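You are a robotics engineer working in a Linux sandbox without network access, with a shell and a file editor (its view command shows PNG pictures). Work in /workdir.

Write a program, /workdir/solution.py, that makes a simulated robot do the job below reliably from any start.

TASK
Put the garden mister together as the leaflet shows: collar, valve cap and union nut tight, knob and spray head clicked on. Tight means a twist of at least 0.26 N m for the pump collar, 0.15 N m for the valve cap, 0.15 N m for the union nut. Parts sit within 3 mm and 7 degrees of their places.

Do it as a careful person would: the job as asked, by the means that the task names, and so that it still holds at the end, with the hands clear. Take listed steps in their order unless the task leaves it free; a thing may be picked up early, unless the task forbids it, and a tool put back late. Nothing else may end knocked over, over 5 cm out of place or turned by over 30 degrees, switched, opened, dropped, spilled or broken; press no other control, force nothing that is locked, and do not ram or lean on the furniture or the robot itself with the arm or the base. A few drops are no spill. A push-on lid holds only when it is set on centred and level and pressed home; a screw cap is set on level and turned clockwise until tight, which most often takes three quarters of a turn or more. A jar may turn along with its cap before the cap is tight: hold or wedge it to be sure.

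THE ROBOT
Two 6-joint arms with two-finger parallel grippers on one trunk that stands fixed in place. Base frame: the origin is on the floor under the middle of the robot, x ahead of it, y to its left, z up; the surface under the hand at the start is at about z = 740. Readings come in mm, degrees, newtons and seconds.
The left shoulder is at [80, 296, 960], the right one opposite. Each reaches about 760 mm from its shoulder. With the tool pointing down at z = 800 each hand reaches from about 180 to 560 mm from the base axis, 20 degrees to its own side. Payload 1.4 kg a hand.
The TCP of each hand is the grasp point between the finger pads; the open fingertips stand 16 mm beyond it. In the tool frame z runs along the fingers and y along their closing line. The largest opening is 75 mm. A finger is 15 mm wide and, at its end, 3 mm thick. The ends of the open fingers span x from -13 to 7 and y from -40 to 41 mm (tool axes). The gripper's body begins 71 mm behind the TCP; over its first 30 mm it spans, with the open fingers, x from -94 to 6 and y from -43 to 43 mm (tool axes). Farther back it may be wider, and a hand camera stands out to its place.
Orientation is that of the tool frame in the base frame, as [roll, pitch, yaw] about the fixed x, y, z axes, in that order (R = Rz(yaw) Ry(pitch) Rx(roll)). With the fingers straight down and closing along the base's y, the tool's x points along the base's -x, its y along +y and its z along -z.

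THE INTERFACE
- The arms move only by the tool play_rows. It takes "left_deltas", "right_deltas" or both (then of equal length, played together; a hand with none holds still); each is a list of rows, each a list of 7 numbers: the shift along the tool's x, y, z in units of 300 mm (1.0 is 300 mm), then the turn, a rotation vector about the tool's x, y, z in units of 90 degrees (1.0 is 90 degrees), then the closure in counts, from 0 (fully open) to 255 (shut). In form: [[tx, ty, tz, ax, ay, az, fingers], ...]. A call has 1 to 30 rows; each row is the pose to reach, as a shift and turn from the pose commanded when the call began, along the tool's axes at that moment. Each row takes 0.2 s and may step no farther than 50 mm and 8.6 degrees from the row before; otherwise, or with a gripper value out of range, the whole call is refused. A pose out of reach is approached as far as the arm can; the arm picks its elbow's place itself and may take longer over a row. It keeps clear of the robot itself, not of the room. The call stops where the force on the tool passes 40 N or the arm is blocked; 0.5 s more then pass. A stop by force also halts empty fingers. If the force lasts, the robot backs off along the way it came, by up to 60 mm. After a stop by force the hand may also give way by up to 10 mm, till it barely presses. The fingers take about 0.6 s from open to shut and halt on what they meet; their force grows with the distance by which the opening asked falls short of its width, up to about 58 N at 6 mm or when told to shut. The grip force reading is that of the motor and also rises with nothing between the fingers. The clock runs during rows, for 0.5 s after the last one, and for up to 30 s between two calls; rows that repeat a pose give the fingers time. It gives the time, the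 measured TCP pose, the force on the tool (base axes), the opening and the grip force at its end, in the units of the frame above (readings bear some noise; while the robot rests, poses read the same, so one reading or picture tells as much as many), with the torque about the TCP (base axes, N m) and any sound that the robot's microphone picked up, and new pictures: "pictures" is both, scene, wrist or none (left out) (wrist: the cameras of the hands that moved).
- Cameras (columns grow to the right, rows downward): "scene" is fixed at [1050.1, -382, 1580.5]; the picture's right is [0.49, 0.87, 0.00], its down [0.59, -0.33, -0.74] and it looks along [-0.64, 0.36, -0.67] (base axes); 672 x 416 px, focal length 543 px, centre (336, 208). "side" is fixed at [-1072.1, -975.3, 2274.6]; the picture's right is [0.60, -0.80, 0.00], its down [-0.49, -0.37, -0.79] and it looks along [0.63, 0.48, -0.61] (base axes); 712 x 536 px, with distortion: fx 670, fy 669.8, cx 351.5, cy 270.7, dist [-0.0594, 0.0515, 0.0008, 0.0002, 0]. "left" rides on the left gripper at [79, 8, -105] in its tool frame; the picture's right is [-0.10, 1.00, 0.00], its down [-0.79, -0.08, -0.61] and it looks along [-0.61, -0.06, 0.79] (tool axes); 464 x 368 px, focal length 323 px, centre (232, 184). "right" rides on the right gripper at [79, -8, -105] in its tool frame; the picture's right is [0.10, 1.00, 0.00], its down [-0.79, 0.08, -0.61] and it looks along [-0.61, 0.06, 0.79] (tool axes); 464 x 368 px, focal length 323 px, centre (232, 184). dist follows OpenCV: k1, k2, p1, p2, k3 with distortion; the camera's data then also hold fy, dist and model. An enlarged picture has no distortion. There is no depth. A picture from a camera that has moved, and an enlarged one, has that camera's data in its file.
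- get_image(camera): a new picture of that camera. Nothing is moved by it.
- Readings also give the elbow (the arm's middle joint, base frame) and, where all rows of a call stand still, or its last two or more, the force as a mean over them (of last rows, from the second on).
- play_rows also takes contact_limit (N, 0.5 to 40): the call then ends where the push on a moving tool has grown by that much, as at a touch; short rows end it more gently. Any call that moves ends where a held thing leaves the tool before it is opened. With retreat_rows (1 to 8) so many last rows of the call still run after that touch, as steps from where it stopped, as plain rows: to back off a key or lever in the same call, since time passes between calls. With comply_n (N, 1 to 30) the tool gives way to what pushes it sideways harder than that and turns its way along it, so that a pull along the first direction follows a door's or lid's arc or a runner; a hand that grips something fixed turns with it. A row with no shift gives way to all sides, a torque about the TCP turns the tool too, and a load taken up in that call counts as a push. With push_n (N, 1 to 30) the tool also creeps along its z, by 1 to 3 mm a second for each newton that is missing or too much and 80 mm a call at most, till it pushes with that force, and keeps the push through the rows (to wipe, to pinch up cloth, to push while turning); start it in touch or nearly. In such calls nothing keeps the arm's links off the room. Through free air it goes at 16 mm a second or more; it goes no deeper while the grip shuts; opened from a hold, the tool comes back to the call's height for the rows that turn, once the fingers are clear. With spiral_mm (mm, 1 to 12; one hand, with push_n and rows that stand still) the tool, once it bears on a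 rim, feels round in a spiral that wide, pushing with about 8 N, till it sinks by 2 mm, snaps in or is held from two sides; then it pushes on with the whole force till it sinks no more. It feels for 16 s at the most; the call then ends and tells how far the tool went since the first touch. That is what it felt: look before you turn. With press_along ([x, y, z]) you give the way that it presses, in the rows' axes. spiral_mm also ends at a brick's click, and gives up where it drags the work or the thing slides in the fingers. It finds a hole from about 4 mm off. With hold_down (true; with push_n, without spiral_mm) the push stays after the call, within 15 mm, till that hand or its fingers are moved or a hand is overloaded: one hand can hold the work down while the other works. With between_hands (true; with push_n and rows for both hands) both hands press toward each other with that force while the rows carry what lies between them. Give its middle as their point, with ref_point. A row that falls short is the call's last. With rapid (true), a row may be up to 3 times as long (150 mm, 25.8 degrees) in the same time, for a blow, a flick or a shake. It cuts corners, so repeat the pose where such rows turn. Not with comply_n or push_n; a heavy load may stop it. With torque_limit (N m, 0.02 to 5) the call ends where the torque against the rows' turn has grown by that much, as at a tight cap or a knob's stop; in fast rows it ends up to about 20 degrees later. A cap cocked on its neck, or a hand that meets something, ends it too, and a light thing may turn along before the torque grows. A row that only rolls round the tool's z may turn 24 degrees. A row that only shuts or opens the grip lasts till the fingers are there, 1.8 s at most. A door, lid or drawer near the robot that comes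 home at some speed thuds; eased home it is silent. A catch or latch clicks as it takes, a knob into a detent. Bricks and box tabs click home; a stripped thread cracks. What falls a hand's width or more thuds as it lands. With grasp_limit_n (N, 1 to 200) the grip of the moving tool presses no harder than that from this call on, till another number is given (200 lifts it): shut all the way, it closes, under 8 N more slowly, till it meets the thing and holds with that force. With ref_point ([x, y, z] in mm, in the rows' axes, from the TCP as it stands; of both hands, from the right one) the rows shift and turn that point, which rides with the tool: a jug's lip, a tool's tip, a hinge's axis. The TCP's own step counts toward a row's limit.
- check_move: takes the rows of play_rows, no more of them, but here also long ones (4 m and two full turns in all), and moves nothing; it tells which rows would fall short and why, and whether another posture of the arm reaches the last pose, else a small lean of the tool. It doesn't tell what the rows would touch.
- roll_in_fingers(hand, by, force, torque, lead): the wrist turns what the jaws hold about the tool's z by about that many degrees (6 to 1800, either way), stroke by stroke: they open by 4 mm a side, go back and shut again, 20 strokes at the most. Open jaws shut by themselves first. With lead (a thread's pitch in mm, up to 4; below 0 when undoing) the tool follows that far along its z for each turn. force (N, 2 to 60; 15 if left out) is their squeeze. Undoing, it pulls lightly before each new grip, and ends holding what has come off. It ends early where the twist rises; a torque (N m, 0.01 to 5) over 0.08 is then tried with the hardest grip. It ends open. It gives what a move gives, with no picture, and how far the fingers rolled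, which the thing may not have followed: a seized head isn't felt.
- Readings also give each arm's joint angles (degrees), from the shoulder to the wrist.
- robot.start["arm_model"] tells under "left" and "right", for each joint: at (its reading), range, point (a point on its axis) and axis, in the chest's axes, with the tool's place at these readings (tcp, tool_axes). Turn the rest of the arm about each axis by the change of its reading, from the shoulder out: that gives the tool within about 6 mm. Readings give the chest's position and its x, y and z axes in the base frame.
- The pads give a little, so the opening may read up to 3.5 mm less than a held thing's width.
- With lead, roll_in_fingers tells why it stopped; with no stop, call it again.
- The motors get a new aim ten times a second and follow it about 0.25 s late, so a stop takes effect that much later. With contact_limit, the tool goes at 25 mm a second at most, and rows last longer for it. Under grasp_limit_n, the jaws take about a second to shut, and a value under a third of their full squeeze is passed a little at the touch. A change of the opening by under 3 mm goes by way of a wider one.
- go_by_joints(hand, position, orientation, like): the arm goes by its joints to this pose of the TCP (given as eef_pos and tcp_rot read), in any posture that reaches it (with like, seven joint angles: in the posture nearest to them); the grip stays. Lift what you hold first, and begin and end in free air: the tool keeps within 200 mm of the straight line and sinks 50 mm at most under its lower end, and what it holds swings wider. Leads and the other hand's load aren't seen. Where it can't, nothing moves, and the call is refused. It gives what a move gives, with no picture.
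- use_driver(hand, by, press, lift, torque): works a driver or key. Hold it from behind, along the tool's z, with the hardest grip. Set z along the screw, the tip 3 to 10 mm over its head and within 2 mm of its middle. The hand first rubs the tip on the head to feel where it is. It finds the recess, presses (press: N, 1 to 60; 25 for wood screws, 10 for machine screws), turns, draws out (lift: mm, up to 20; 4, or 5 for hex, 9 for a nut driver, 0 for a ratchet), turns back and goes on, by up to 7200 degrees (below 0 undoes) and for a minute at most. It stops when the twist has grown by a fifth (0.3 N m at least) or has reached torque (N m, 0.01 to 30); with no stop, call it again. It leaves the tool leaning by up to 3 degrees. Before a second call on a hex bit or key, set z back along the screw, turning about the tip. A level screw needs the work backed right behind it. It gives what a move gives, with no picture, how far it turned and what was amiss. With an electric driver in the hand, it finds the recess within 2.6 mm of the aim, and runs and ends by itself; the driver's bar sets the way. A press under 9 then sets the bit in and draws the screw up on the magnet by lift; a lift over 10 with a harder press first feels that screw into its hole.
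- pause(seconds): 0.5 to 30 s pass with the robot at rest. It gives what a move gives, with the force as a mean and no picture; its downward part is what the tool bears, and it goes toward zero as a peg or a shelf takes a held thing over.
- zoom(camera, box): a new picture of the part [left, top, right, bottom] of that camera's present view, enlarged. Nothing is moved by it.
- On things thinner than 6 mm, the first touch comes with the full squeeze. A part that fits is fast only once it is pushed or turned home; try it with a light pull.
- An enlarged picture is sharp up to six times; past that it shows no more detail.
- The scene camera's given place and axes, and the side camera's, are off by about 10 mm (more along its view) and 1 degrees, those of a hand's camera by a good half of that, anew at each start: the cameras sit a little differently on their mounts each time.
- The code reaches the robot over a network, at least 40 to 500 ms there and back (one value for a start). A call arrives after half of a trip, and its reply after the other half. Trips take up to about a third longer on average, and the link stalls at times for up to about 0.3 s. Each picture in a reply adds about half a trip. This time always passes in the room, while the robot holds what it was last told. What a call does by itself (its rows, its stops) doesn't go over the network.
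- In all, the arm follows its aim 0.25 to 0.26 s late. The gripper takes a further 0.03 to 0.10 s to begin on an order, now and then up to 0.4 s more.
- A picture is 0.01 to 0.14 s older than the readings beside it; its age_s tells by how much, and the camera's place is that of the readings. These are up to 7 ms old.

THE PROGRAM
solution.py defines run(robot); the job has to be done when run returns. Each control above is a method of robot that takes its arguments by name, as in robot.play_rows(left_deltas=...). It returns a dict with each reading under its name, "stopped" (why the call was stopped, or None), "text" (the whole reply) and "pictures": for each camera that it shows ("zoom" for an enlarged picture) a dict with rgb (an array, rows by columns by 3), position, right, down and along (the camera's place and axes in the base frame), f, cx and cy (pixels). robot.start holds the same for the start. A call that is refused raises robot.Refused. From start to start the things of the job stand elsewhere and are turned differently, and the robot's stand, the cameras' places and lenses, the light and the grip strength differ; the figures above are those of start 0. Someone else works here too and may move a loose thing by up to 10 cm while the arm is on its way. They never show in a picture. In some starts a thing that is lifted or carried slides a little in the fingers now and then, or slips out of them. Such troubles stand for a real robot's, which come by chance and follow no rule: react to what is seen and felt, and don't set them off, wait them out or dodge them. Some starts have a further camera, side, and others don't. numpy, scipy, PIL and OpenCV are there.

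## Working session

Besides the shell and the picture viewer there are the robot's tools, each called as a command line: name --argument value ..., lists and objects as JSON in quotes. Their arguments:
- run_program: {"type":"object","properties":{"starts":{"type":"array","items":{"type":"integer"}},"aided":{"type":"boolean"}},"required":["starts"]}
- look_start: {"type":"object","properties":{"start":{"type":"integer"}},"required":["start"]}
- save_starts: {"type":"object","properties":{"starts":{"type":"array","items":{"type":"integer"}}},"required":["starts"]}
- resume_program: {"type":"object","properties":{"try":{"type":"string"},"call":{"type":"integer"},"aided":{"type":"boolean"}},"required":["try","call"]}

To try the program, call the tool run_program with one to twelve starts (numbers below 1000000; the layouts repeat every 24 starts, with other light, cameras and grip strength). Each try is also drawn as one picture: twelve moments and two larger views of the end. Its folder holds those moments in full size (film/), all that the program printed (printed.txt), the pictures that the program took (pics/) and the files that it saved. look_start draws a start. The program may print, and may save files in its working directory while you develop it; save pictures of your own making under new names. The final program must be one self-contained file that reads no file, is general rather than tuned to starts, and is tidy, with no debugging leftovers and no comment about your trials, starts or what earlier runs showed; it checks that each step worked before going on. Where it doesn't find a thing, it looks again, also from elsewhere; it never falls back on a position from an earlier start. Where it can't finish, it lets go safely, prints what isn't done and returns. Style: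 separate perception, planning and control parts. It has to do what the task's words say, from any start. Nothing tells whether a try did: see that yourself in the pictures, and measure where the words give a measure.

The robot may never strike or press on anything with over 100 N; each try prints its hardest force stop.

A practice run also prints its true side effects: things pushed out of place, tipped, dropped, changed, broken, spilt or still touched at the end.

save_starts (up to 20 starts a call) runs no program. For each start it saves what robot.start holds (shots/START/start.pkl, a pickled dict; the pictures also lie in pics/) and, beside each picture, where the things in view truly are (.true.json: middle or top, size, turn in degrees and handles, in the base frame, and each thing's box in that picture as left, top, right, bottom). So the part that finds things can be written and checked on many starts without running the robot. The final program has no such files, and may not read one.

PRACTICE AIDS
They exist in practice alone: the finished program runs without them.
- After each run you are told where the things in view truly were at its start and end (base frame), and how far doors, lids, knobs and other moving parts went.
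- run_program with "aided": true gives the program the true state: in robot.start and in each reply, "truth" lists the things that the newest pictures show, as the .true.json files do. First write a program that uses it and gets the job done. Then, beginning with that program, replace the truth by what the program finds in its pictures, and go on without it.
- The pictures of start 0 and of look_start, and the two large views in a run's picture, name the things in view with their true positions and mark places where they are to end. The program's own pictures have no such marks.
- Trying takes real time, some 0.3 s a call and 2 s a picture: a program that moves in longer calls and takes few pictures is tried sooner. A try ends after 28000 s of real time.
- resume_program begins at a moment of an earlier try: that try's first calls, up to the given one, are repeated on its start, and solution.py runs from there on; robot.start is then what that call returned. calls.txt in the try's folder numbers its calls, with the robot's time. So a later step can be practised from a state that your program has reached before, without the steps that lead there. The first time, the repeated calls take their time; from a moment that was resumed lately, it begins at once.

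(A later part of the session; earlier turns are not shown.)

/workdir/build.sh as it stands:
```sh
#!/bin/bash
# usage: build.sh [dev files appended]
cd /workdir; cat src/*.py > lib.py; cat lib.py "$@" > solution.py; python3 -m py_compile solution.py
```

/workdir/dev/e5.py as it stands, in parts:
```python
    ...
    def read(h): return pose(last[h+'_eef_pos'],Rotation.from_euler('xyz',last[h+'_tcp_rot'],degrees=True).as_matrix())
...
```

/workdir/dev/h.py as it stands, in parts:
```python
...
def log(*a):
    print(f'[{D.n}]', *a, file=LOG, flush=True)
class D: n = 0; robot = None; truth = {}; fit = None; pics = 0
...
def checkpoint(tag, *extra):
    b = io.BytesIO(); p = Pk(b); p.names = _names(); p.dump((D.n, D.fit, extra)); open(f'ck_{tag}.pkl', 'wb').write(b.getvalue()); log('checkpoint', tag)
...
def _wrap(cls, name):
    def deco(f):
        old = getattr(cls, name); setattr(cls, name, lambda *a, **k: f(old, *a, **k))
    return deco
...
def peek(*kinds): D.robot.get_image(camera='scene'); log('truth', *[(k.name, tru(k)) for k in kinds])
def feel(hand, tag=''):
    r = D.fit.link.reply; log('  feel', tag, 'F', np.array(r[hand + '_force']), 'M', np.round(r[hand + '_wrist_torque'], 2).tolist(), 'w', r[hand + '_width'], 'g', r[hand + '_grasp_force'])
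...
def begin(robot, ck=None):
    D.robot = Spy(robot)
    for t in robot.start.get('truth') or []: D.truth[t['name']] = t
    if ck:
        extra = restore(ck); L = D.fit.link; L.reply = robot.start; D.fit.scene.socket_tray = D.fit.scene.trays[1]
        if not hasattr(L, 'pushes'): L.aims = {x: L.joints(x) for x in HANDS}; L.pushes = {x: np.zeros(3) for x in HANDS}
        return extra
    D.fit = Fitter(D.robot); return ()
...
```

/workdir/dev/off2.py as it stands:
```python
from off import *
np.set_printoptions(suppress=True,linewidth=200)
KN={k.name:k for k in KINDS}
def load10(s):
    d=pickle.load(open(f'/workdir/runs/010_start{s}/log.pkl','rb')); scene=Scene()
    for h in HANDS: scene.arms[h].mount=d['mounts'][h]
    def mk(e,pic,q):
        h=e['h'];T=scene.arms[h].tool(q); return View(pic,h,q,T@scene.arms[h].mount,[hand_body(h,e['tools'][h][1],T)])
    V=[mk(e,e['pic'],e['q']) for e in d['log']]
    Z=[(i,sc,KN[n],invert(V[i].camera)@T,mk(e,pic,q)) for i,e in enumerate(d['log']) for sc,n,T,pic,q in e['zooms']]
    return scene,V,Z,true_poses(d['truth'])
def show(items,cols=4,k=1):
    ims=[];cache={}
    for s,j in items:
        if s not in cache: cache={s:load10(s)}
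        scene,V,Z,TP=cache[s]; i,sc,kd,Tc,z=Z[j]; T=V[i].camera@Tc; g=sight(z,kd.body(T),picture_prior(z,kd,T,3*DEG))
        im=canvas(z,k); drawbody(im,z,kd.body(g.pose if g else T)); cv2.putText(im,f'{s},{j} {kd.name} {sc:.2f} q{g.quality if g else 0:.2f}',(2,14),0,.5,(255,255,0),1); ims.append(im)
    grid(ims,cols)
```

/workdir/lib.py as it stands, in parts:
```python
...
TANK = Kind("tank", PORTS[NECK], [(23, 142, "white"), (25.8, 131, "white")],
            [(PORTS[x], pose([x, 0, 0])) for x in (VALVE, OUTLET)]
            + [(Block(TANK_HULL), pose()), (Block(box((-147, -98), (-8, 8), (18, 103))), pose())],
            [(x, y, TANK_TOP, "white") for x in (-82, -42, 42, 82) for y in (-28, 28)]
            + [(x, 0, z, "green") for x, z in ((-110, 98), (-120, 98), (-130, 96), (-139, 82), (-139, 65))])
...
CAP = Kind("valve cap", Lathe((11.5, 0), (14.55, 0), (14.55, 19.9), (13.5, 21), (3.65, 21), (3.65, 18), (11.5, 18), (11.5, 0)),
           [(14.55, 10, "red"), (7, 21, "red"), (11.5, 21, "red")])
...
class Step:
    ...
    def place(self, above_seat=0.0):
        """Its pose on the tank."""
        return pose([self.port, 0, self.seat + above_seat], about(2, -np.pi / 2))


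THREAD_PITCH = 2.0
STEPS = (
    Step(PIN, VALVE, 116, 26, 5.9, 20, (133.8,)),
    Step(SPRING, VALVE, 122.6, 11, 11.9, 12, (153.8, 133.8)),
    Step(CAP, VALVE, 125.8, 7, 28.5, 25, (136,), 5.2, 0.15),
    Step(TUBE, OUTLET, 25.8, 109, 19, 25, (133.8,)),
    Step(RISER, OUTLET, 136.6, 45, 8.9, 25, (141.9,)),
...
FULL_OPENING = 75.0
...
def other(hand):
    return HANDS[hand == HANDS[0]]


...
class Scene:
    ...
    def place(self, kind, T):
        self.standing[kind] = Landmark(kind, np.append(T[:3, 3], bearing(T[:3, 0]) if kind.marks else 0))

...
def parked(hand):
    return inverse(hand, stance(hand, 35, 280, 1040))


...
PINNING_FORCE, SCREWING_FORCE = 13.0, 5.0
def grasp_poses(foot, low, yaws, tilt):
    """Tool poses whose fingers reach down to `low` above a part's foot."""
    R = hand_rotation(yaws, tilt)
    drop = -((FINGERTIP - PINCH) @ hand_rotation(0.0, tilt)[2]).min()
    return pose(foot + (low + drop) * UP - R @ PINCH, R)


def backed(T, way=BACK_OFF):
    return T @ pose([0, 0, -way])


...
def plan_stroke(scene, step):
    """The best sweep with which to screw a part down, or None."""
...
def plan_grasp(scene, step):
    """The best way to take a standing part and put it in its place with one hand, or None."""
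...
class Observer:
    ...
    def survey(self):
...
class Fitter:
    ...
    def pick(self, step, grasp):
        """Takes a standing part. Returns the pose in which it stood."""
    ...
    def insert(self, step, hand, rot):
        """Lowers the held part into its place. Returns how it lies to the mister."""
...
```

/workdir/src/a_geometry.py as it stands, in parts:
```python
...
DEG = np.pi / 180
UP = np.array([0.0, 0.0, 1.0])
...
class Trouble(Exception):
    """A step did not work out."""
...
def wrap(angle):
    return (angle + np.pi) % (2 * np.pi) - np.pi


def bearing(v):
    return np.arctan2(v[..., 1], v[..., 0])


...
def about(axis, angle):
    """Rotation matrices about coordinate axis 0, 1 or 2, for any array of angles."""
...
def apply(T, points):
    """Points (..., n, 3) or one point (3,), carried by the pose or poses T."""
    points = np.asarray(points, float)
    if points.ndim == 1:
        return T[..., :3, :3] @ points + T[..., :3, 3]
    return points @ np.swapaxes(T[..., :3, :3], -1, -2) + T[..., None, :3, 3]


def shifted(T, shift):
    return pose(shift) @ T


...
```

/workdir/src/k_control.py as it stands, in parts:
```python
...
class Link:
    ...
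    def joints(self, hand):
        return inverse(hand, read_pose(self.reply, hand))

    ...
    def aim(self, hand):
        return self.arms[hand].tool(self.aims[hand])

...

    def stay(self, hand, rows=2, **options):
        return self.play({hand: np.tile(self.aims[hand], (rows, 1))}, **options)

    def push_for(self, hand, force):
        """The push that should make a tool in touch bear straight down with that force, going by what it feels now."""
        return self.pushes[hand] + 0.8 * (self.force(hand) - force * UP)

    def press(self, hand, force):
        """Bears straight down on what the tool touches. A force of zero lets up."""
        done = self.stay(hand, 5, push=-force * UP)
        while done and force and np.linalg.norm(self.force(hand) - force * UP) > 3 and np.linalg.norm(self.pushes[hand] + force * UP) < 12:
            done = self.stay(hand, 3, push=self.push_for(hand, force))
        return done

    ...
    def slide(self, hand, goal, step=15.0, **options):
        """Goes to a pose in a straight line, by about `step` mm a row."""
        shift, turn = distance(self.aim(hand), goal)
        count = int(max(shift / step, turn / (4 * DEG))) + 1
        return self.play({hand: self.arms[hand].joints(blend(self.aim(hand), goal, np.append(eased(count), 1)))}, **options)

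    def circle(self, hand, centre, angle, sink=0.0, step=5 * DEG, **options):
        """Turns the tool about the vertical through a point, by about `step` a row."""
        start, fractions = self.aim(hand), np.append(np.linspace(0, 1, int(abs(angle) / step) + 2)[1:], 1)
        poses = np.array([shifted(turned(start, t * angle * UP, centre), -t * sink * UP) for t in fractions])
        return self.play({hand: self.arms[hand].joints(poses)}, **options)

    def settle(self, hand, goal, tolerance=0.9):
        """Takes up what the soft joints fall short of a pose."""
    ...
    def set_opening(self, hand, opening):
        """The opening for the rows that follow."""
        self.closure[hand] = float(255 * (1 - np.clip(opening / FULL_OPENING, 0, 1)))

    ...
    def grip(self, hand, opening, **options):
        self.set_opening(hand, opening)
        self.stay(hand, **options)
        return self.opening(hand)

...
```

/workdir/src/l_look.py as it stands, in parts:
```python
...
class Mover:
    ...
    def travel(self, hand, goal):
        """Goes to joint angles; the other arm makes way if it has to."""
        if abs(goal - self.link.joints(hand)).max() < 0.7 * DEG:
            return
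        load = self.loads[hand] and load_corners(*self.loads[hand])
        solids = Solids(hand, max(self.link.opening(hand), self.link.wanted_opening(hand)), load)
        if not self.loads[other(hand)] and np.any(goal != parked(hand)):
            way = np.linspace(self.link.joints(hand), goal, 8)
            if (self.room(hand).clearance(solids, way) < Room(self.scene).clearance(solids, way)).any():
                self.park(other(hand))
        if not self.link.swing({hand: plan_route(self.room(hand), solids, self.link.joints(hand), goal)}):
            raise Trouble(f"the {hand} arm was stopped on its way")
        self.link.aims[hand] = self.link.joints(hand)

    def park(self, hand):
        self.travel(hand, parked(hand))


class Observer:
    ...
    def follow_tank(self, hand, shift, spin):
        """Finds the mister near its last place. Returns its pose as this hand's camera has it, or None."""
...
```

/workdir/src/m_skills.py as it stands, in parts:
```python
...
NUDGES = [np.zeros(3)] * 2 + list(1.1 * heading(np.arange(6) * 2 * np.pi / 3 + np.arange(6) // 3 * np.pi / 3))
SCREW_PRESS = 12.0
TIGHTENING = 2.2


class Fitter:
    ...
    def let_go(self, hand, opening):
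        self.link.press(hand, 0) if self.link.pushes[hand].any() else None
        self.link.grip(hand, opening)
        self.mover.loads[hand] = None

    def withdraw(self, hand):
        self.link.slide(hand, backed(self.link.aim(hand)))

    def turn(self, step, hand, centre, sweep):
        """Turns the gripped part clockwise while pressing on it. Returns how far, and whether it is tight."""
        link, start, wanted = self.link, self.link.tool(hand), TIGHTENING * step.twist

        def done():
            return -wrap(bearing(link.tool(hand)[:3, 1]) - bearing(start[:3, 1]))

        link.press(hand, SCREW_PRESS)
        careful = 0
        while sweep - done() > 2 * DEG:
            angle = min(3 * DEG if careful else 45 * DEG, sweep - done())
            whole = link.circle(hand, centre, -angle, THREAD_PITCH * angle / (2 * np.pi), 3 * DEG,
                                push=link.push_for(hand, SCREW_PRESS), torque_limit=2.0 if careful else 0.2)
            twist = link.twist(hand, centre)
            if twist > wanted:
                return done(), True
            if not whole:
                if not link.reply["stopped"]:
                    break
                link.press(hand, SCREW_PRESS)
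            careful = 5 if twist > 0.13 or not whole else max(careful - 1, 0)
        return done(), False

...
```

View /workdir/start0/pics/000_scene.png

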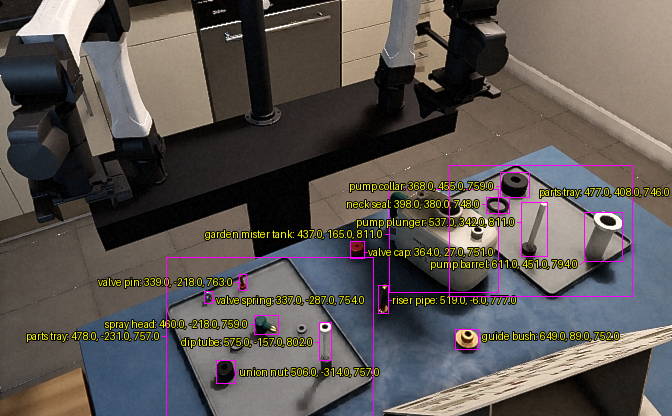

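```bash
cd /workdir && sed -n 66,114p src/f_scene.py; sed -n 1,25p src/a_geometry.py; sed -n 112,119p src/a_geometry.py; sed -n 8,30p src/d_vision.py; sed -n 123,215p src/d_vision.py; cat tmp/t16.py; head -20 tmp/t11.py
```

```text
        return Body(TANK.body(pose()).pieces + [(shape, seat @ T) for kind, seat in self.fitted.items()
                                                for shape, T in kind.body(pose()).pieces], self.tank)

    def top_ring(self, port, below=np.inf):
        """Points, in the tank's axes, just around the highest rim at a port."""
        shapes = [(kind.shape, seat[2, 3]) for kind, seat in self.fitted.items() if abs(seat[0, 3] - port) < 5]
        rims = np.concatenate([shape.profile + [0, height] for shape, height in shapes + [(PORTS[port], 0)]])
        rims = rims[rims[:, 1] < below]
        top = rims[:, 1].max()
        return [port, 0, top + 0.5] + rims[rims[:, 1] > top - 2, 0].max() * heading(np.arange(12) * np.pi / 6)

    def forget(self, kind):
        """Drops a part from the map, with the measurements that may not have been of it."""
        mark = self.standing.pop(kind, None)
        self.measurements = [m for m in self.measurements if m.landmark is not mark]

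    def note(self, kind, sighting):
        self.measurements.append(Measurement(self.standing[kind], sighting))

    def camera(self, hand, joints):
        return self.arms[hand].tool(joints) @ self.arms[hand].mount

    def solve(self, rounds=4, views=()):
        """Adjusts the arms' errors and the landmarks to all measurements, giving outliers little weight."""
        data = self.measurements
        marks = list(dict.fromkeys(m.landmark for m in data))
        mark_of = np.array([marks.index(m.landmark) for m in data])
        hand_of = np.array([HANDS.index(m.hand) for m in data])
        joints, seen, offsets, weights = (np.array([getattr(m, key) for m in data])
                                          for key in ("joints", "pose", "offset", "weights"))
        errors, states = np.array([self.arms[h].errors for h in HANDS]), np.array([m.state for m in marks])
        spreads = [[50, 50, 0.6 if self.trays or m.kind is TANK else 2.2, 0.2 if m.kind.marks else 1e-4] for m in marks]
        stiffness = np.concatenate([ArmModel.ERROR_SPREAD] * 2 + spreads) ** -2.0
        floors = np.array([self.floor(m.state) if self.trays else foot_level(m.kind) for m in marks])

        def residuals(errors, states):
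            cameras = np.empty((len(data), 4, 4))
            for i, arm in enumerate(self.arms.values()):
                cameras[hand_of == i] = arm.tool(joints[hand_of == i], errors[i]) @ arm.mount
            expected = invert(cameras) @ pose(states[:, :3], about(2, states[:, 3]))[mark_of]
            return np.einsum("nij,nj->ni", weights, twist_between(seen, expected) - offsets)

        for _ in range(rounds):
            r, rows = residuals(errors, states), np.arange(len(data))
            J = np.zeros((len(data), 6, len(stiffness)))
            for i, nudge in enumerate(np.eye(errors.shape[1]) * 1e-5):
                J[rows, :, hand_of * len(nudge) + i] = (residuals(errors + nudge, states) - r) * 1e5
            for i, nudge in enumerate(np.eye(4) * 1e-5):
                J[rows, :, errors.size + mark_of * 4 + i] = (residuals(errors, states + nudge) - r) * 1e5
"""Assembles the garden mister with two arms and their hand cameras.

Lengths are in mm and angles in radians unless a name says otherwise. A pose is a 4 x 4 matrix.
The file runs from models (parts, arms) over perception and planning to control and the job itself.
"""
from dataclasses import dataclass, field
from functools import cached_property, lru_cache

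import cv2
import numpy as np
from scipy.linalg import block_diag
from scipy.spatial import ConvexHull
from scipy.spatial.transform import Rotation

# ======================================================================================
# Geometry
# ======================================================================================

DEG = np.pi / 180
UP = np.array([0.0, 0.0, 1.0])
HANDS = ("left", "right")
TABLE_Z = 740.0
TRAY_Z = 744.0


    return points[np.unique(np.round(points / cell), axis=0, return_index=True)[1]]


def hand_rotation(yaw, tilt):
    """Tool axes with the camera's side facing away from `yaw` and the fingers tilted towards it."""
    return about(2, yaw) @ about(1, -np.asarray(tilt, float)) @ np.diag([-1.0, 1.0, -1.0])




def spread(shift, turn, rise=None, spin=None):
    """A covariance of twists; `rise` and `spin` are along and about the vertical."""
    return np.diag(np.square([shift, shift, shift if rise is None else rise, turn, turn, turn if spin is None else spin]))


def moved(T, twist):
    return pose(T[:3, 3] + twist[:3], rotation(twist[3:]) @ T[:3, :3])


def twist_between(A, B):
    return np.concatenate([B[..., :3, 3] - A[..., :3, 3],
                           rotation_vector(B[..., :3, :3] @ np.swapaxes(A[..., :3, :3], -1, -2))], -1)


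def carry(source, goal):
    """The matrix that turns a twist about one point into the same motion as a twist about another."""
    out = np.eye(6)
    out[:3, 3:] = np.cross(np.eye(3), goal - source).T
    return out


@dataclass
class Sighting:
    """A body's fitted pose, and what the picture alone says about twists from there."""

    view: View
    pose: np.ndarray
    information: np.ndarray
    pull: np.ndarray
    quality: float
    share: float


def visible_outline(view, body, screens, spacing):
    depth = max(view.local(body.pose[:3, 3])[2], 80)
    points, tangents = body.outline(view.eye, spacing * depth / view.f)
    seen = view.shows(points, screens)
    motion = view.pixel_motion(points[seen], body.pose[:3, 3])
    tangents = unit(np.einsum("nij,nj->ni", motion[..., :3], tangents[seen]) + 1e-9)
    return points[seen], tangents, motion, seen.mean()


def coarse_twists(view, body, prior, screens, count=3):
    """The best few twists on a grid over the ways in which the prior lets the outline move most."""
    points, tangents, motion, _ = visible_outline(view, body, screens, 6)
    if len(points) < 12:
        return [], 0
    keep = np.linspace(0, len(points) - 1, min(len(points), 120)).astype(int)
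    points, tangents, motion = points[keep], tangents[keep], motion[keep]
    root = np.linalg.cholesky(prior)
    across = np.einsum("ni,nij->nj", tangents[:, ::-1] * [1, -1], motion) @ root
    _, sizes, modes = np.linalg.svd(across / np.sqrt(len(points)), full_matrices=False)
    step = 1.5
    while np.prod(2 * np.floor(3 * sizes / step) + 1) > 12000:
        step *= 1.2
    axes = [np.arange(-np.floor(3 * s / step), np.floor(3 * s / step) + 1) * step / max(s, 1e-6) for s in sizes]
    grid = np.stack(np.meshgrid(*axes), -1).reshape(-1, 6)
    grid = grid[(grid ** 2).sum(1) < 13]
    twists = grid @ modes @ root.T
    origin = body.pose[:3, 3]
    places = view.project(apply(pose(origin + twists[:, :3], rotation(twists[:, 3:])), points - origin))
    places = np.clip(places + 0.5, 0, view.size - 1).astype(int)
    scores = view.widened_edge_maps(1.6 * step)[direction_bins(tangents), places[..., 1], places[..., 0]].mean(1)
    scores -= 0.005 * (grid ** 2).sum(1)
    found = []
    while len(found) < count and scores.max() > 0:
        best = scores.argmax()
        found.append(twists[best])
        scores[np.linalg.norm((grid - grid[best]) * sizes, axis=1) < 2.1 * step] = 0
    return found, step


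def refine(view, body, prior, screens, twist, blur):
    """Draws the outline onto the edges near it, with ever less tolerance."""
    stiffness = invert(prior)
    for tolerance in np.geomspace(max(blur, 1.5), 0.8, 5):
        T = moved(body.pose, twist)
        points, tangents, motion, share = visible_outline(view, Body(body.pieces, T), screens, 4)
        if len(points) < 15:
            return None
        normals = tangents[:, ::-1] * [1, -1]
        offsets, strengths = view.edges_across(view.project(points), normals, 3 * tolerance + 1)
        J, change = np.einsum("ni,nij->nj", normals, motion), np.zeros(6)
        for _ in range(3):
            match = strengths * np.exp(-0.5 * ((offsets - (J @ change)[:, None]) / tolerance) ** 2)
            weights = match / (match.sum(1, keepdims=True) + 0.3) / tolerance ** 2 / max(3, len(J) / 40)
            information, pull = (J.T * weights.sum(1)) @ J, J.T @ (weights * offsets).sum(1)
            change = np.linalg.solve(information + stiffness, pull - stiffness @ twist)
        twist = twist + change
    quality = match.max(1).mean() - 0.004 * twist @ stiffness @ twist
    return Sighting(view, moved(body.pose, twist), information, pull - information @ change, quality, share)


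def sight(view, body, prior, screens=()):
    """Finds a body near its expected pose; `prior` is the covariance of its twist from there."""
    twists, step = coarse_twists(view, body, prior, screens)
    found = [refine(view, body, prior, screens, twist, 1.3 * step) for twist in twists]
    return max(filter(None, found), key=lambda s: s.quality, default=None)


@lru_cache(maxsize=200)
def hand_blocks(hand, opening):
    return [(Block(piece, 0.8), pose()) for piece in hand_pieces(hand, opening)[:-2]]


def hand_body(hand, opening, T):
    return Body(hand_blocks(hand, round(2 * opening) / 2), T)


def fuse(T, prior, sightings):
    """The pose and its covariance, from an expected pose and sightings of it."""
    covariance = invert(invert(prior) + sum(s.information for s in sightings))
    return moved(T, covariance @ sum(s.information @ twist_between(T, s.pose) + s.pull for s in sightings)), covariance

import sys; sys.path.insert(0,'/workdir/tmp'); sys.path.insert(0,'/workdir')
from t11 import *
for s in map(int,sys.argv[1:]):
    scene=truescene(s); out=[]; t=time.time()
    for st in STEPS:
        del scene.standing[st.kind]; scene.fitted[st.kind]=st.place(st.rest)
        if st.twist:
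            g=plan_stroke(scene,st); out.append(st.kind.name.split()[-1][:4]+':'+(f'{g.hand[0]}{g.tilt/DEG:.0f} {(g.first_yaw-g.last_yaw)/DEG:.0f} {g.score:.1f} ({g.pinning.spot[0]:.0f},{g.pinning.tilt/DEG:.0f})' if g else 'NONE'))
    print(s,f'{time.time()-t:.0f}s',' '.join(out),flush=True)
import sys; sys.path.insert(0,'/workdir/dev')
from off2 import *
import os
def truescene(s):
    f=f'/workdir/tmp/furn{s}.pkl'
    scene,V,Z,TP=load10(s)
    if not os.path.exists(f):
        F=[Finder(v) for v in V]; calibrate(scene,F,[h for x in F for h in hints_in(x,KINDS)])
        pickle.dump(({h:a.errors for h,a in scene.arms.items()},scene.trays,scene.leaflet,{k.name:m.state for k,m in scene.standing.items()}),open(f,'wb'))
    e,scene.trays,scene.leaflet,st=pickle.load(open(f,'rb'))
    m=np.median([st[k.name][:3]-TP[k][:3,3] for k in KINDS if k.name in st],0)*[1,1,0]
    for h in HANDS: scene.arms[h].errors=e[h]
    for k in KINDS:
        scene.place(k,shifted(TP[k],m))
        if k.name in st and np.linalg.norm(st[k.name][:2]-scene.standing[k].state[:2])<8: scene.standing[k].state[:2]=st[k.name][:2]
        else: print('   off',k.name)
    scene.socket_tray=scene.trays[1]
    return scene
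if __name__=='__main__':
  for s in map(int,sys.argv[1:]):
```

```bash
cd /workdir && grep -n "twist\|turned\|truth\|!!" runs/022_start2/log.txt | cut -c1-190 | sed -n '28,62p'; cat runs/022_start2/printed.txt | tail -12 | cut -c1-300
```

```text
35:[219]    twist -0.00 yaw 61 F [-0.2  0.5 11.9] [  0.6  -0.6 -15.1]
36:[219] turned 100 False
37:[220] truth ('valve cap', ([528.0, -127.0, 878.0], [867.0, 889.0], 161.0, 0)) ('tank', ([516.0, -34.0, 811.0], [740.0, 882.0], -83.0, 0))
39:[231]    twist 0.03 yaw 116 F [ 0.3 -0.3 11.5] [ -2.   -0.2 -11.3]
40:[232]    twist 0.05 yaw 71 F [ 0.5  0.1 12.4] [ -1.8  -0.4 -11.7]
41:[233]    twist -0.00 yaw 60 F [ 2.8  3.  14.4] [ -1.4  -0.3 -11.4]
42:[233] turned 100 False
43:[234] truth ('valve cap', ([528.0, -128.0, 877.0], [867.0, 888.0], 60.0, 0)) ('tank', ([516.0, -35.0, 811.0], [740.0, 882.0], -83.0, 0))
45:[245]    twist 0.04 yaw 115 F [ 0.8  0.  15.8] [ -1.   -0.4 -13.9]
46:[246]    twist 0.07 yaw 70 F [-0.8 -1.2  9.3] [ -0.3  -0.4 -10.9]
47:[247]    twist 0.04 yaw 61 F [ 1.6  1.1 10.5] [ -1.   -1.4 -13. ]
48:[247] turned 100 False
49:[248] truth ('valve cap', ([528.0, -128.0, 877.0], [866.0, 887.0], -37.0, 0)) ('tank', ([516.0, -35.0, 811.0], [740.0, 882.0], -83.0, 0))
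51:[256]    twist 0.05 yaw 116 F [-2.6 -1.1 10.5] [  1.    0.5 -11.8]
52:[257]    twist 0.02 yaw 71 F [ 2.   1.4 14.1] [ -1.   -0.4 -13. ]
53:[258]    twist 0.08 yaw 60 F [-2.7 -1.   9.4] [  0.6   0.7 -11.4]
54:[258] turned 100 False
55:[259] truth ('valve cap', ([528.0, -130.0, 876.0], [866.0, 887.0], -138.0, 0)) ('tank', ([516.0, -36.0, 811.0], [740.0, 882.0], -83.0, 0))
57:[268]   !! stopped in row 6 (right hand): the torque grew by the amount asked; the commanded pose is now the measured one right joints allow a turn about the tool's z of: [160.0, -80.0] |
58:[268]    twist -0.07 yaw 148 F [-2.7 -0.7 -0.4] [0. 0. 0.]
59:[272]    twist 0.20 yaw 147 F [ 3.   0.3 14.5] [-1.8 -1.  -9. ]
60:[273]    twist 0.20 yaw 144 F [-1.  -0.2 10.6] [ 0.6 -0.8 -7. ]
61:[274]    twist 0.20 yaw 141 F [ 0.8  0.5 13.2] [-0.2 -1.  -8.2]
62:[275]    twist 0.22 yaw 138 F [-1.5 -0.5  9.2] [ 0.5 -0.6 -7.2]
63:[276]    twist 0.18 yaw 135 F [-0.3  0.7 11.6] [-0.7 -1.  -9.4]
64:[277]    twist 0.23 yaw 132 F [ 1.2 -0.1 15.2] [-1.  -0.4 -9.8]
65:[278]    twist 0.15 yaw 129 F [-1.8 -0.4  9.7] [ 0.  -0.5 -7.2]
66:[279]    twist 0.18 yaw 126 F [ 2.4  1.  13.5] [-1.4 -0.8 -9. ]
67:[280]    twist 0.20 yaw 123 F [-0.6  0.3  9.9] [ 0.5  0.  -7.8]
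68:[281]    twist 0.22 yaw 120 F [ 0.1 -0.4 13.4] [ 0.   0.2 -9.5]
69:[282]    twist 0.20 yaw 117 F [ 0.7  0.2 12.3] [ 0.1 -0.1 -8.4]
70:[283]    twist 0.20 yaw 114 F [-0.1  0.3  9. ] [ 0.6  0.1 -8.2]
71:[284]    twist 0.21 yaw 111 F [-1.5 -0.6 11. ] [  0.6   0.3 -10.6]
72:[285]    twist 0.19 yaw 108 F [-1.8  0.6 11.6] [ -0.6  -0.2 -11.4]
73:[286]    twist 0.20 yaw 105 F [ 1.7  0.6 14.6] [ -2.1   0.3 -11.7]

    raise Trouble("the tank is not where it was")
<run_path>.Trouble: the tank is not where it was
```

```bash
cd /workdir && python3 - <<'E'
import re
p='src/m_skills.py'; s=open(p).read()
i=s.index('    def turn(self, step, hand, centre, sweep):')
s=s[:i]+'''    def bear_down(self, pinning):
        """Sets shut fingers on the tank and bears on it."""
        link, scene, hand = self.link, self.scene, pinning.hand
        link.set_opening(hand, 0)
        self.mover.travel(hand, scene.arms[hand].joints(shifted(pinning.tool(scene.tank), 50 * UP)))
        tank = self.observer.follow_tank(hand, 3, 3 * DEG)
        tool = pinning.tool(scene.tank if tank is None else tank)
        link.slide(hand, shifted(tool, 6 * UP), step=10)
        link.settle(hand, shifted(tool, 6 * UP))
        free = link.force(hand)[2]
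        for depth in range(1, 12, 2):
            if not link.slide(hand, shifted(tool, -depth * UP), step=2) or link.force(hand)[2] > free + 2.5:
                break
        self.keep_pinned(hand)

    def keep_pinned(self, hand):
        if self.link.force(hand)[2] < 0.5 * PINNING_FORCE:
            self.link.relax(hand)
            self.link.press(hand, PINNING_FORCE)

    def turn(self, step, stroke, centre, careful):
        """Turns the gripped part clockwise through a stroke, in small steps once it resists.

        Returns how far it turned and the twists felt while it resisted.
        """
        link, hand, start = self.link, stroke.hand, self.link.tool(stroke.hand)

        def done():
            return -wrap(bearing(link.tool(hand)[:3, 1]) - bearing(start[:3, 1]))

        link.press(hand, SCREWING_FORCE)
        while (left := stroke.first_yaw - stroke.last_yaw - done()) > 2 * DEG and not is_tight(step, careful):
            angle = min(2.5 * DEG if careful else 45 * DEG, left)
            whole = link.circle(hand, centre, -angle, THREAD_PITCH * angle / (2 * np.pi), 3 * DEG,
                                push=link.push_for(hand, SCREWING_FORCE), torque_limit=2.0 if careful else 0.2)
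            twist = link.twist(hand, centre)
            if not whole:
                if not link.reply["stopped"]:
                    break
                self.keep_pinned(other(hand))
                link.press(hand, SCREWING_FORCE)
            if careful or twist > IDLE_TWIST or not whole:
                careful = careful + [twist]
            if len(careful) > 4 and max(careful[-4:]) < IDLE_TWIST:
                careful = []
        return done(), careful

    def screw(self, step):
        """Screws down a part that rests on its thread, stroke by stroke, while the other hand pins the tank."""
        link, scene, kind = self.link, self.scene, step.kind
        stroke = plan_stroke(scene, step)
        if not stroke:
            raise Trouble(f"no hand can turn the {kind.name}")
        hand, opening, total, twists = stroke.hand, min(step.width + 12, FULL_OPENING), 0.0, []

        def tool_at(tank):
            return grasp_poses(apply(tank, scene.fitted[kind][:3, 3]), step.low, stroke.first_yaw, stroke.tilt)

        self.mover.park(hand)
        self.bear_down(stroke.pinning)
        link.set_opening(hand, opening)
        self.mover.travel(hand, scene.arms[hand].joints(backed(tool_at(scene.tank))))
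        tank = scene.tank
        while not is_tight(step, twists):
            if total > 5 * 2 * np.pi:
                raise Trouble(f"the {kind.name} does not get tight")
            seen = self.observer.follow_tank(hand, 3, 3 * DEG)
            tank = tank if seen is None else seen
            link.slide(hand, tool_at(tank), step=10)
            link.settle(hand, tool_at(tank))
            if not step.width - 5 < link.grip(hand, 0, grasp_limit_n=step.squeeze) < step.width + 3:
                raise Trouble(f"the fingers did not close on the {kind.name}")
            self.keep_pinned(other(hand))
            centre = apply(tank, scene.fitted[kind][:3, 3])
            angle, twists = self.turn(step, stroke, centre, twists)
            self.let_go(hand, opening)
            total += angle
            scene.fitted[kind] = step.place(max(step.rest - THREAD_PITCH * total / (2 * np.pi), 0))
            if not is_tight(step, twists):
                link.circle(hand, centre, angle, step=7 * DEG)
        self.withdraw(hand)
        self.mover.park(hand)
        link.press(other(hand), 0)
        link.slide(other(hand), shifted(link.aim(other(hand)), 50 * UP))
        return total

    def click(self, step, hand):
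        """Presses the held part home, ever harder."""
        for force in (8, 14, 20, 26, 32):
            self.link.press(hand, force)
            if "click" in self.link.reply["text"]:
                return True
        return False
'''
s=s.replace('''SCREW_PRESS = 12.0
TIGHTENING = 2.2
''','''IDLE_TWIST = 0.13  # N m; the joints' friction alone may read as that much


def is_tight(step, twists):
    """Whether the twists felt in a row of small steps show a part to be safely tight."""
    return bool(twists) and (twists[-1] > 2.2 * step.twist or len(twists) > 8 and min(twists[-8:]) > step.twist + 0.08)
''')
open(p,'w').write(s)
p='src/k_control.py'; s=open(p).read()
s=s.replace("0.8 * (self.force(hand) - force * UP)","0.5 * (self.force(hand) - force * UP)")
s=s.replace('''    def stay(self, hand, rows=2''','''    def relax(self, hand):
        """Takes the arm to be at rest where it is."""
        self.aims[hand], self.pushes[hand] = self.joints(hand), np.zeros(3)

    def stay(self, hand, rows=2''')
open(p,'w').write(s)
p='src/l_look.py'; s=open(p).read()
s=s.replace("if not self.loads[other(hand)] and np.any(goal != parked(hand)):","if not (self.loads[other(hand)] or self.link.pushes[other(hand)].any()) and np.any(goal != parked(hand)):")
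open(p,'w').write(s)
E
cat > dev/x3.py <<'E'
@_wrap(Fitter,'turn')
def _(old,s,step,stroke,centre,c):
    r=old(s,step,stroke,centre,c); log('turned',round(r[0]/DEG),len(r[1]),'pin',s.link.force(other(stroke.hand))); peek(step.kind,TANK); return r
@guarded
def run(robot):
    begin(robot,'/workdir/runs/013_start2/ck_cap.pkl'); f=D.fit; link,scene=f.link,f.scene; st=STEPS[2]
    scene.fitted[CAP]=st.place(st.rest); log(plan_stroke(scene,st))
    log(f.screw(st)/DEG); checkpoint('cap_tight')
E
./build.sh dev/h.py dev/x3.py
```

```text
(no output)
```

resume_program --try "013_start2" --call 138 --aided true

```text
start 2: the program ran to its end; ended at 481 s after 154 calls; force stops 0; side effects: none; picture: runs/024_start2/film.png
truly, at the start (base frame, mm): garden mister tank middle [518.0, -31.0, 811.0], turned -85.0 degrees; neck seal middle [551.0, 233.0, 748.0], turned 152.0 degrees; pump barrel middle [433.0, 473.0, 790.0], turned -135.0 degrees; pump plunger middle [391.0, 303.0, 811.0], turned 125.0 degrees; guide bush middle [336.0, -40.0, 752.0], turned -175.0 degrees; valve pin middle [358.0, -111.0, 759.0], turned -105.0 degrees; valve spring middle [385.0, -36.0, 750.0], turned 85.0 degrees; dip tube middle [585.0, -270.0, 802.0], turned -90.0 degrees; riser pipe middle [472.0, -188.0, 777.0], turned 29.0 degrees; pump collar middle [353.0, 61.0, 755.0], turned 77.0 degrees; pump knob middle [306.0, 327.0, 755.0], turned 17.0 degrees; valve cap middle [679.0, -488.0, 751.0], turned 5.0 degrees; union nut middle [482.0, -420.0, 757.0], turned 58.0 degrees; spray head middle [537.0, -416.0, 759.0], turned -157.0 degrees; parts tray middle [485.0, -340.0, 757.0], turned -90.0 degrees; parts tray middle [485.0, 290.0, 746.0], turned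 -90.0 degrees
truly, at the end (base frame, mm): garden mister tank middle [519.0, -29.0, 811.0], turned -81.0 degrees; neck seal middle [551.0, 233.0, 748.0], turned 152.0 degrees; pump barrel middle [433.0, 473.0, 790.0], turned -135.0 degrees; pump plunger middle [391.0, 303.0, 811.0], turned 125.0 degrees; guide bush middle [336.0, -40.0, 752.0], turned -175.0 degrees; valve pin middle [533.0, -122.0, 875.0], turned -109.0 degrees; dip tube middle [585.0, -270.0, 802.0], turned -90.0 degrees; riser pipe middle [472.0, -188.0, 777.0], turned 29.0 degrees; pump collar middle [353.0, 61.0, 755.0], turned 77.0 degrees; pump knob middle [306.0, 327.0, 755.0], turned 17.0 degrees; valve cap middle [534.0, -122.0, 876.0], turned -157.0 degrees; union nut middle [482.0, -420.0, 757.0], turned 58.0 degrees; spray head middle [537.0, -416.0, 759.0], turned -157.0 degrees; garden mister leaflet middle [805.0, -18.0, 873.0], turned -101.0 degrees; parts tray middle [485.0, 290.0, 746.0], turned -90.0 degrees; parts tray middle [485.0, -340.0, 757.0], turned -90.0 degrees
```

```bash
cd /workdir && d=$(ls -d runs/* | tail -1); echo $d; wc -l $d/log.txt; head -12 $d/log.txt | cut -c1-220; echo; tail -32 $d/log.txt | cut -c1-200
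```

```text
runs/024_start2
63 runs/024_start2/log.txt
[138] Stroke(hand='right', tilt=np.float64(0.5235987755982988), first_yaw=np.float64(1.3089969389957472), last_yaw=np.float64(-0.6108652381980153), pinning=Pinning(hand='left', spot=array([-79.,  29., 118.]), yaw=np.floa
[141] inspect left tank [527.3 -59.6 739.9] 0.53/1.0 [9.2 6.7 4.6]
[153] inspect right tank [536.  -52.4 740. ] 0.64/0.8 [-4.4 -4.5  1.6]
[159]    twist -0.00 yaw 120 F [1.5 1.2 6.3] [ 0.5 -0.2 -5.5]
[160]    twist 0.07 yaw 75 F [-1.8 -1.   1.2] [ 1.2  0.4 -4.8]
[161]    twist 0.03 yaw 54 F [-1.  -0.9  4.2] [ 0.3 -0.1 -6.7]
[161] turned 110 0 pin [ 0.4 -0.6 12.4]
[162] truth ('valve cap', ([534.0, -122.0, 881.0], [870.0, 891.0], -67.0, 0)) ('tank', ([520.0, -29.0, 811.0], [740.0, 882.0], -82.0, 0))
[166] inspect right tank [531.7 -58.9 740. ] 0.67/0.6 [ 0.9 -0.2  1.4]
[173]    twist 0.06 yaw 121 F [ 0.5 -0.8  6. ] [ 0.4 -0.1 -5. ]
[174]    twist 0.11 yaw 75 F [-1.7 -0.3  2.8] [ 0.7 -0.5 -4.5]
[175]    twist 0.02 yaw 55 F [-0.9 -0.9  5.4] [-0.2 -0.7 -5.7]

[218] truth ('valve cap', ([535.0, -122.0, 878.0], [868.0, 889.0], -148.0, 0)) ('tank', ([521.0, -29.0, 811.0], [740.0, 882.0], -81.0, 0))
[222] inspect right tank [533.7 -61.7 740. ] 0.69/0.6 [-0.4  2.3  1.6]
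[229]    twist 0.03 yaw 121 F [2.1 1.5 5.9] [ 0.6 -0.1 -6.3]
[230]    twist 0.04 yaw 76 F [-2.6 -1.4  1.8] [ 1.7  0.6 -5.9]
[231]    twist 0.07 yaw 55 F [-0.6 -0.9  4. ] [ 0.4 -0.1 -7.5]
[231] turned 110 0 pin [-0.3  0.1 13.5]
[232] truth ('valve cap', ([534.0, -122.0, 878.0], [867.0, 888.0], 101.0, 0)) ('tank', ([520.0, -29.0, 811.0], [740.0, 882.0], -81.0, 0))
[236] inspect right tank [533.5 -61.1 740. ] 0.70/0.6 [-0.   0.8  1.3]
[248]    twist 0.06 yaw 120 F [0.3 1.1 3.9] [ 2.8  0.8 -6.4]
[249]    twist -0.00 yaw 76 F [-2.8 -0.8  2.2] [ 2.9  1.4 -6.9]
[250]    twist 0.07 yaw 55 F [-2.4 -1.2  5.4] [ 1.5  1.  -8.3]
[250] turned 110 0 pin [ 1.7 -0.4 12.2]
[251] truth ('valve cap', ([537.0, -123.0, 877.0], [866.0, 888.0], -7.0, 0)) ('tank', ([521.0, -30.0, 811.0], [740.0, 882.0], -80.0, 0))
[255] inspect right tank [533.9 -62.  740. ] 0.66/0.6 [0.6 1.9 1.7]
[263]    twist 0.02 yaw 121 F [2.2 0.7 6.4] [ 0.4  0.4 -6. ]
[264]    twist -0.02 yaw 76 F [1.6 1.6 4.3] [ 1.5  0.8 -5.2]
[265]    twist 0.04 yaw 55 F [ 0.  -1.4  2.5] [ 2.3  1.6 -5.6]
[265] turned 110 0 pin [ 0.  -0.8 12.7]
[266] truth ('valve cap', ([536.0, -123.0, 876.0], [866.0, 887.0], -118.0, 0)) ('tank', ([521.0, -30.0, 811.0], [740.0, 882.0], -81.0, 0))
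[270] inspect right tank [534.7 -61.8 740. ] 0.65/0.6 [-1.   2.2  1.2]
[277]   !! stopped in row 16 (right hand): the torque grew by the amount asked; the commanded pose is now the measured one right joints allow a turn about the tool's z of: [130.0, -110.0] | stopped in
[277]    twist -0.02 yaw 124 F [-2.7 -1.1  0.1] [0. 0. 0.]
[280]    twist 0.14 yaw 123 F [0.8 0.2 9.1] [-0.2 -0.3 -4.4]
[281]    twist 0.18 yaw 121 F [-2.1 -1.   2.8] [ 0.2 -0.2 -2.4]
[282]    twist 0.24 yaw 118 F [2.  0.4 5.7] [-0.9 -0.7 -3.5]
[283]    twist 0.30 yaw 116 F [-2.3 -0.3  3.8] [ 0.1 -0.5 -3.1]
[284]    twist 0.22 yaw 113 F [2.7 0.7 6.8] [-1.  -0.6 -3.7]
[285]    twist 0.34 yaw 111 F [-2.3 -0.8  4. ] [ 0.3 -0.3 -2.8]
[285] turned 54 7 pin [ 0.2  0.7 15.5]
[286] truth ('valve cap', ([534.0, -122.0, 876.0], [866.0, 887.0], -156.0, 0)) ('tank', ([519.0, -29.0, 811.0], [740.0, 882.0], -81.0, 0))
[292] 934.8739944797259
[292] checkpoint cap_tight
```

```bash
cd /workdir && cat > dev/x1.py <<'E'
CK='/workdir/runs/024_start2/ck_cap_tight.pkl'; FIRST=3
@_wrap(Fitter,'turn')
def _(old,s,step,stroke,centre,c):
    r=old(s,step,stroke,centre,c); log('turned',round(r[0]/DEG),len(r[1]),'pin',s.link.force(other(stroke.hand))); peek(step.kind,TANK); return r
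@_wrap(Link,'press')
def _(old,s,hand,force):
    r=old(s,hand,force)
    if force>6: log('  press',hand,force,s.force(hand),s.tool(hand)[:3,3],[l for l in s.reply['text'].split('\n') if 'sound' in l or 'click' in l])
    return r
@guarded
def run(robot):
    begin(robot,CK); f=D.fit; link,scene=f.link,f.scene
    if not CK: f.observer.survey(); checkpoint('survey')
    for st in STEPS[FIRST:]:
        name=st.kind.name.split()[-1]
        g=plan_grasp(scene,st); h=g.hand; log('=====',st.kind.name,h,round(g.tilt/DEG))
        T=f.pick(st,g); feel(h,'lifted')
        al=f.insert(st,h,about(2,g.place_yaw-g.pick_yaw)@T[:3,:3]); peek(st.kind); checkpoint(name+'_in',al,g)
        if st.rest and not st.twist: log('click',f.click(st,h)); peek(st.kind)
        f.let_go(h,st.width+9); f.withdraw(h); peek(st.kind,TANK)
        scene.fitted[st.kind]=st.place(st.rest if st.twist else 0)
        f.observer.follow_tank(h,3,3*DEG)
        checkpoint(name)
        if st.twist: log('screwed',f.screw(st)/DEG); checkpoint(name+'_tight')
E
./build.sh dev/h.py dev/x1.py
```

```text
(no output)
```

resume_program --try "024_start2" --call 292 --aided true

```text
start 2: the program ran to its end; ended at 943 s after 305 calls; force stops 0; side effects: mister seal is still touched; picture: runs/025_start2/film.png
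truly, at the start (base frame, mm): garden mister tank middle [518.0, -31.0, 811.0], turned -85.0 degrees; neck seal middle [551.0, 233.0, 748.0], turned 152.0 degrees; pump barrel middle [433.0, 473.0, 790.0], turned -135.0 degrees; pump plunger middle [391.0, 303.0, 811.0], turned 125.0 degrees; guide bush middle [336.0, -40.0, 752.0], turned -175.0 degrees; valve pin middle [358.0, -111.0, 759.0], turned -105.0 degrees; valve spring middle [385.0, -36.0, 750.0], turned 85.0 degrees; dip tube middle [585.0, -270.0, 802.0], turned -90.0 degrees; riser pipe middle [472.0, -188.0, 777.0], turned 29.0 degrees; pump collar middle [353.0, 61.0, 755.0], turned 77.0 degrees; pump knob middle [306.0, 327.0, 755.0], turned 17.0 degrees; valve cap middle [679.0, -488.0, 751.0], turned 5.0 degrees; union nut middle [482.0, -420.0, 757.0], turned 58.0 degrees; spray head middle [537.0, -416.0, 759.0], turned -157.0 degrees; parts tray middle [485.0, -340.0, 757.0], turned -90.0 degrees; parts tray middle [485.0, 290.0, 746.0], turned -90.0 degrees
truly, at the end (base frame, mm): garden mister tank middle [522.0, -29.0, 811.0], turned -82.0 degrees; neck seal middle [551.0, 232.0, 748.0], turned 152.0 degrees; pump barrel middle [433.0, 473.0, 790.0], turned -135.0 degrees; pump plunger middle [391.0, 303.0, 811.0], turned 125.0 degrees; guide bush middle [336.0, -40.0, 752.0], turned -175.0 degrees; valve pin middle [534.0, -122.0, 875.0], turned -109.0 degrees; dip tube middle [516.0, 12.0, 824.0], turned -88.0 degrees; riser pipe middle [516.0, 12.0, 914.0], turned 11.0 degrees; pump collar middle [353.0, 61.0, 755.0], turned 77.0 degrees; pump knob middle [306.0, 327.0, 755.0], turned 17.0 degrees; valve cap middle [535.0, -122.0, 876.0], turned -157.0 degrees; union nut middle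 [516.0, 13.0, 878.0], turned -76.0 degrees; spray head middle [537.0, -416.0, 759.0], turned -157.0 degrees; parts tray middle [485.0, 290.0, 746.0], turned -90.0 degrees; parts tray middle [485.0, -340.0, 757.0], turned -90.0 degrees; garden mister leaflet middle [805.0, -18.0, 873.0], turned -101.0 degrees
s did not close on the {kind.name}")
<run_path>.Trouble: the fingers did not close on the neck seal
```

```bash
cd /workdir && d=$(ls -d runs/* | tail -1); echo $d; wc -l $d/log.txt; grep -v "align\|  twist\|inspect right tank\|inspect left tank" $d/log.txt | cut -c1-200 | tail -90
```

```text
runs/025_start2
141 runs/025_start2/log.txt
[292] ===== dip tube right 45
[294] inspect right dip tube [ 592.3 -273.1  744. ] 0.80/0.8 [0.5 0.  1.5]
[301]   feel lifted F [ 0.1 -0.5 -1. ] M [0.02, 0.03, 0.02] w 16.8 g 21.3
[325]   feel sink 129 short 1.9 F [0.7 1.  0.5] M [0.0, 0.0, 0.0] w 16.7 g 21.4
[326]   feel sink 25 short 3.3 F [-1.3  0.4  4.6] M [-0.05, 0.07, 0.0] w 16.7 g 21.8
[327] truth ('dip tube', ([514.0, 12.0, 825.0], [766.0, 883.0], -88.0, 0))
[327] checkpoint tube_in
[330] truth ('dip tube', ([514.0, 12.0, 825.0], [766.0, 883.0], -88.0, 0)) ('tank', ([520.0, -29.0, 811.0], [740.0, 882.0], -81.0, 0))
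[331] checkpoint tube
[331] ===== riser pipe right 35
[333] inspect right riser pipe [ 478.8 -190.6  740. ] 0.80/1.0 [ 0.8 -0.9  0.8]
[340]   feel lifted F [ 0.5  0.7 -0.6] M [0.05, -0.03, 0.05] w 8.0 g 25.9
[360]   feel sink 137 short 0.9 F [ 2.4 -0.5  1.9] M [-0.03, -0.03, 0.01] w 8.0 g 24.9
[361]   feel sink 136 short 2.2 F [0.1 0.7 3.7] M [-0.03, 0.02, -0.01] w 8.0 g 24.8
[362] truth ('riser pipe', ([514.0, 13.0, 914.0], [877.0, 951.0], 15.0, 0))
[362] checkpoint pipe_in
[365] truth ('riser pipe', ([514.0, 13.0, 914.0], [877.0, 951.0], 15.0, 0)) ('tank', ([520.0, -29.0, 811.0], [740.0, 882.0], -81.0, 0))
[366] checkpoint pipe
[366] ===== union nut right 40
[368] inspect right union nut [ 489.3 -423.   744. ] 0.80/1.0 [-2.  -0.2  0.3]
[375]   feel lifted F [-0.2 -0.2 -0.6] M [0.05, -0.03, 0.0] w 28.2 g 22.0
[393]   feel sink 205 short 0.7 F [1.8 1.6 0.6] M [-0.07, 0.04, -0.04] w 28.2 g 21.6
[414]   feel sink 130 short 2.4 F [0.6 1.3 0.7] M [-0.02, -0.02, -0.01] w 28.2 g 21.3
[415]   feel sink 130 short 0.7 F [ 0.2 -0.2 -0.2] M [0.03, 0.0, 0.0] w 28.2 g 21.5
[416] truth ('union nut', ([513.0, 12.0, 884.0], [872.0, 897.0], 123.0, 0))
[416] checkpoint nut_in
[419] truth ('union nut', ([513.0, 11.0, 883.0], [871.0, 896.0], 123.0, 0)) ('tank', ([519.0, -30.0, 811.0], [740.0, 882.0], -81.0, 0))
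[420] checkpoint nut
[432]   press right 13.0 [ 0.7  0.2 15.6] [ 569.5 -144.2  867.4] []
[445] turned 95 0 pin [ 1.2  0.5 14.4]
[446] truth ('union nut', ([513.0, 11.0, 883.0], [870.0, 895.0], 30.0, 0)) ('tank', ([519.0, -30.0, 811.0], [740.0, 882.0], -81.0, 0))
[460] turned 95 0 pin [-0.2 -0.3 15.8]
[461] truth ('union nut', ([513.0, 12.0, 882.0], [870.0, 895.0], -65.0, 0)) ('tank', ([519.0, -30.0, 811.0], [740.0, 882.0], -81.0, 0))
[473] turned 95 0 pin [ 0.6  0.  14.8]
[474] truth ('union nut', ([513.0, 12.0, 882.0], [869.0, 894.0], -161.0, 0)) ('tank', ([519.0, -30.0, 811.0], [740.0, 882.0], -81.0, 0))
[486] turned 95 0 pin [ 0.5  0.2 14.9]
[487] truth ('union nut', ([513.0, 12.0, 881.0], [868.0, 894.0], 101.0, 0)) ('tank', ([519.0, -30.0, 811.0], [740.0, 882.0], -81.0, 0))
[500] turned 95 0 pin [-0.5  0.4 16.1]
[501] truth ('union nut', ([513.0, 12.0, 881.0], [868.0, 893.0], 8.0, 0)) ('tank', ([519.0, -30.0, 811.0], [740.0, 882.0], -81.0, 0))
[513] turned 95 0 pin [ 0.1  0.1 15.9]
[514] truth ('union nut', ([513.0, 12.0, 880.0], [867.0, 893.0], -86.0, 0)) ('tank', ([519.0, -30.0, 811.0], [740.0, 882.0], -81.0, 0))
[527] turned 95 0 pin [ 0.3  0.1 16.3]
[528] truth ('union nut', ([513.0, 12.0, 880.0], [867.0, 892.0], 180.0, 0)) ('tank', ([519.0, -30.0, 811.0], [740.0, 882.0], -81.0, 0))
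[544] turned 95 0 pin [ 0.5 -0.2 14.5]
[545] truth ('union nut', ([513.0, 12.0, 879.0], [866.0, 892.0], 84.0, 0)) ('tank', ([519.0, -30.0, 811.0], [740.0, 882.0], -81.0, 0))
[558] turned 95 0 pin [-0.1  0.  14.8]
[559] truth ('union nut', ([513.0, 12.0, 879.0], [866.0, 891.0], -12.0, 0)) ('tank', ([519.0, -30.0, 811.0], [740.0, 882.0], -81.0, 0))
[571]   !! stopped in row 5 (left hand): the torque grew by the amount asked; the commanded pose is now the measured one left joints allow a turn about the tool's z of: [110.0, -130.0] | stopped in ro
[573]   press right 13.0 [-0.2  0.5 14.9] [ 570.5 -143.1  867.5] []
[584] turned 78 11 pin [ 0.5 -0.2 14.2]
[585] truth ('union nut', ([516.0, 12.0, 878.0], [866.0, 891.0], -76.0, 0)) ('tank', ([522.0, -29.0, 811.0], [740.0, 882.0], -82.0, 0))
[591] screwed 932.9716307933346
[591] checkpoint nut_tight
[591] ===== neck seal left 45
[593] inspect left neck seal [559.6 232.5 744. ] 0.60/1.0 [1.9 0.2 1. ]
[597] Traceback (most recent call last):
  File "solution.py", line 2098, in run
    try: f(robot)
         ~^^^^^^^
  File "solution.py", line 2117, in run
    T=f.pick(st,g); feel(h,'lifted')
  File "solution.py", line 1825, in pick
    raise Trouble(f"the fingers did not close on the {kind.name}")
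<run_path>.Trouble: the fingers did not close on the neck seal
```

```bash
cd /workdir && tail -4 runs/025_start2/calls.txt | cut -c1-400; sed -n '/560\]/,/586\]/p' runs/025_start2/log.txt | grep twist | cut -c1-100; ls runs/025_start2/film | tail -3; tail -22 runs/025_start2/log.txt | grep twist
```

```text
594 937.2 s play_rows
595 938.6 s play_rows
596 939.6 s play_rows
597 943.3 s play_rows
09_763s.png
10_858s.png
11_943s.png
[579]    twist 0.31 yaw 40 F [ 1.7 -0.2  5.2] [-0.7 -0.3 -5.3]
[580]    twist 0.30 yaw 38 F [ 0.7 -1.2  4.7] [ 0.1 -0.4 -5.2]
[581]    twist 0.27 yaw 35 F [0.3 1.5 5. ] [ 0.5 -1.  -5.3]
[582]    twist 0.30 yaw 32 F [-2.7 -0.6  3.7] [ 0.6 -0.2 -5.3]
[583]    twist 0.25 yaw 30 F [1.1 0.6 5.5] [-0.7 -0.5 -6. ]
[584]    twist 0.25 yaw 27 F [-0.2 -0.8  3.8] [-0.2 -0.2 -5.8]
```

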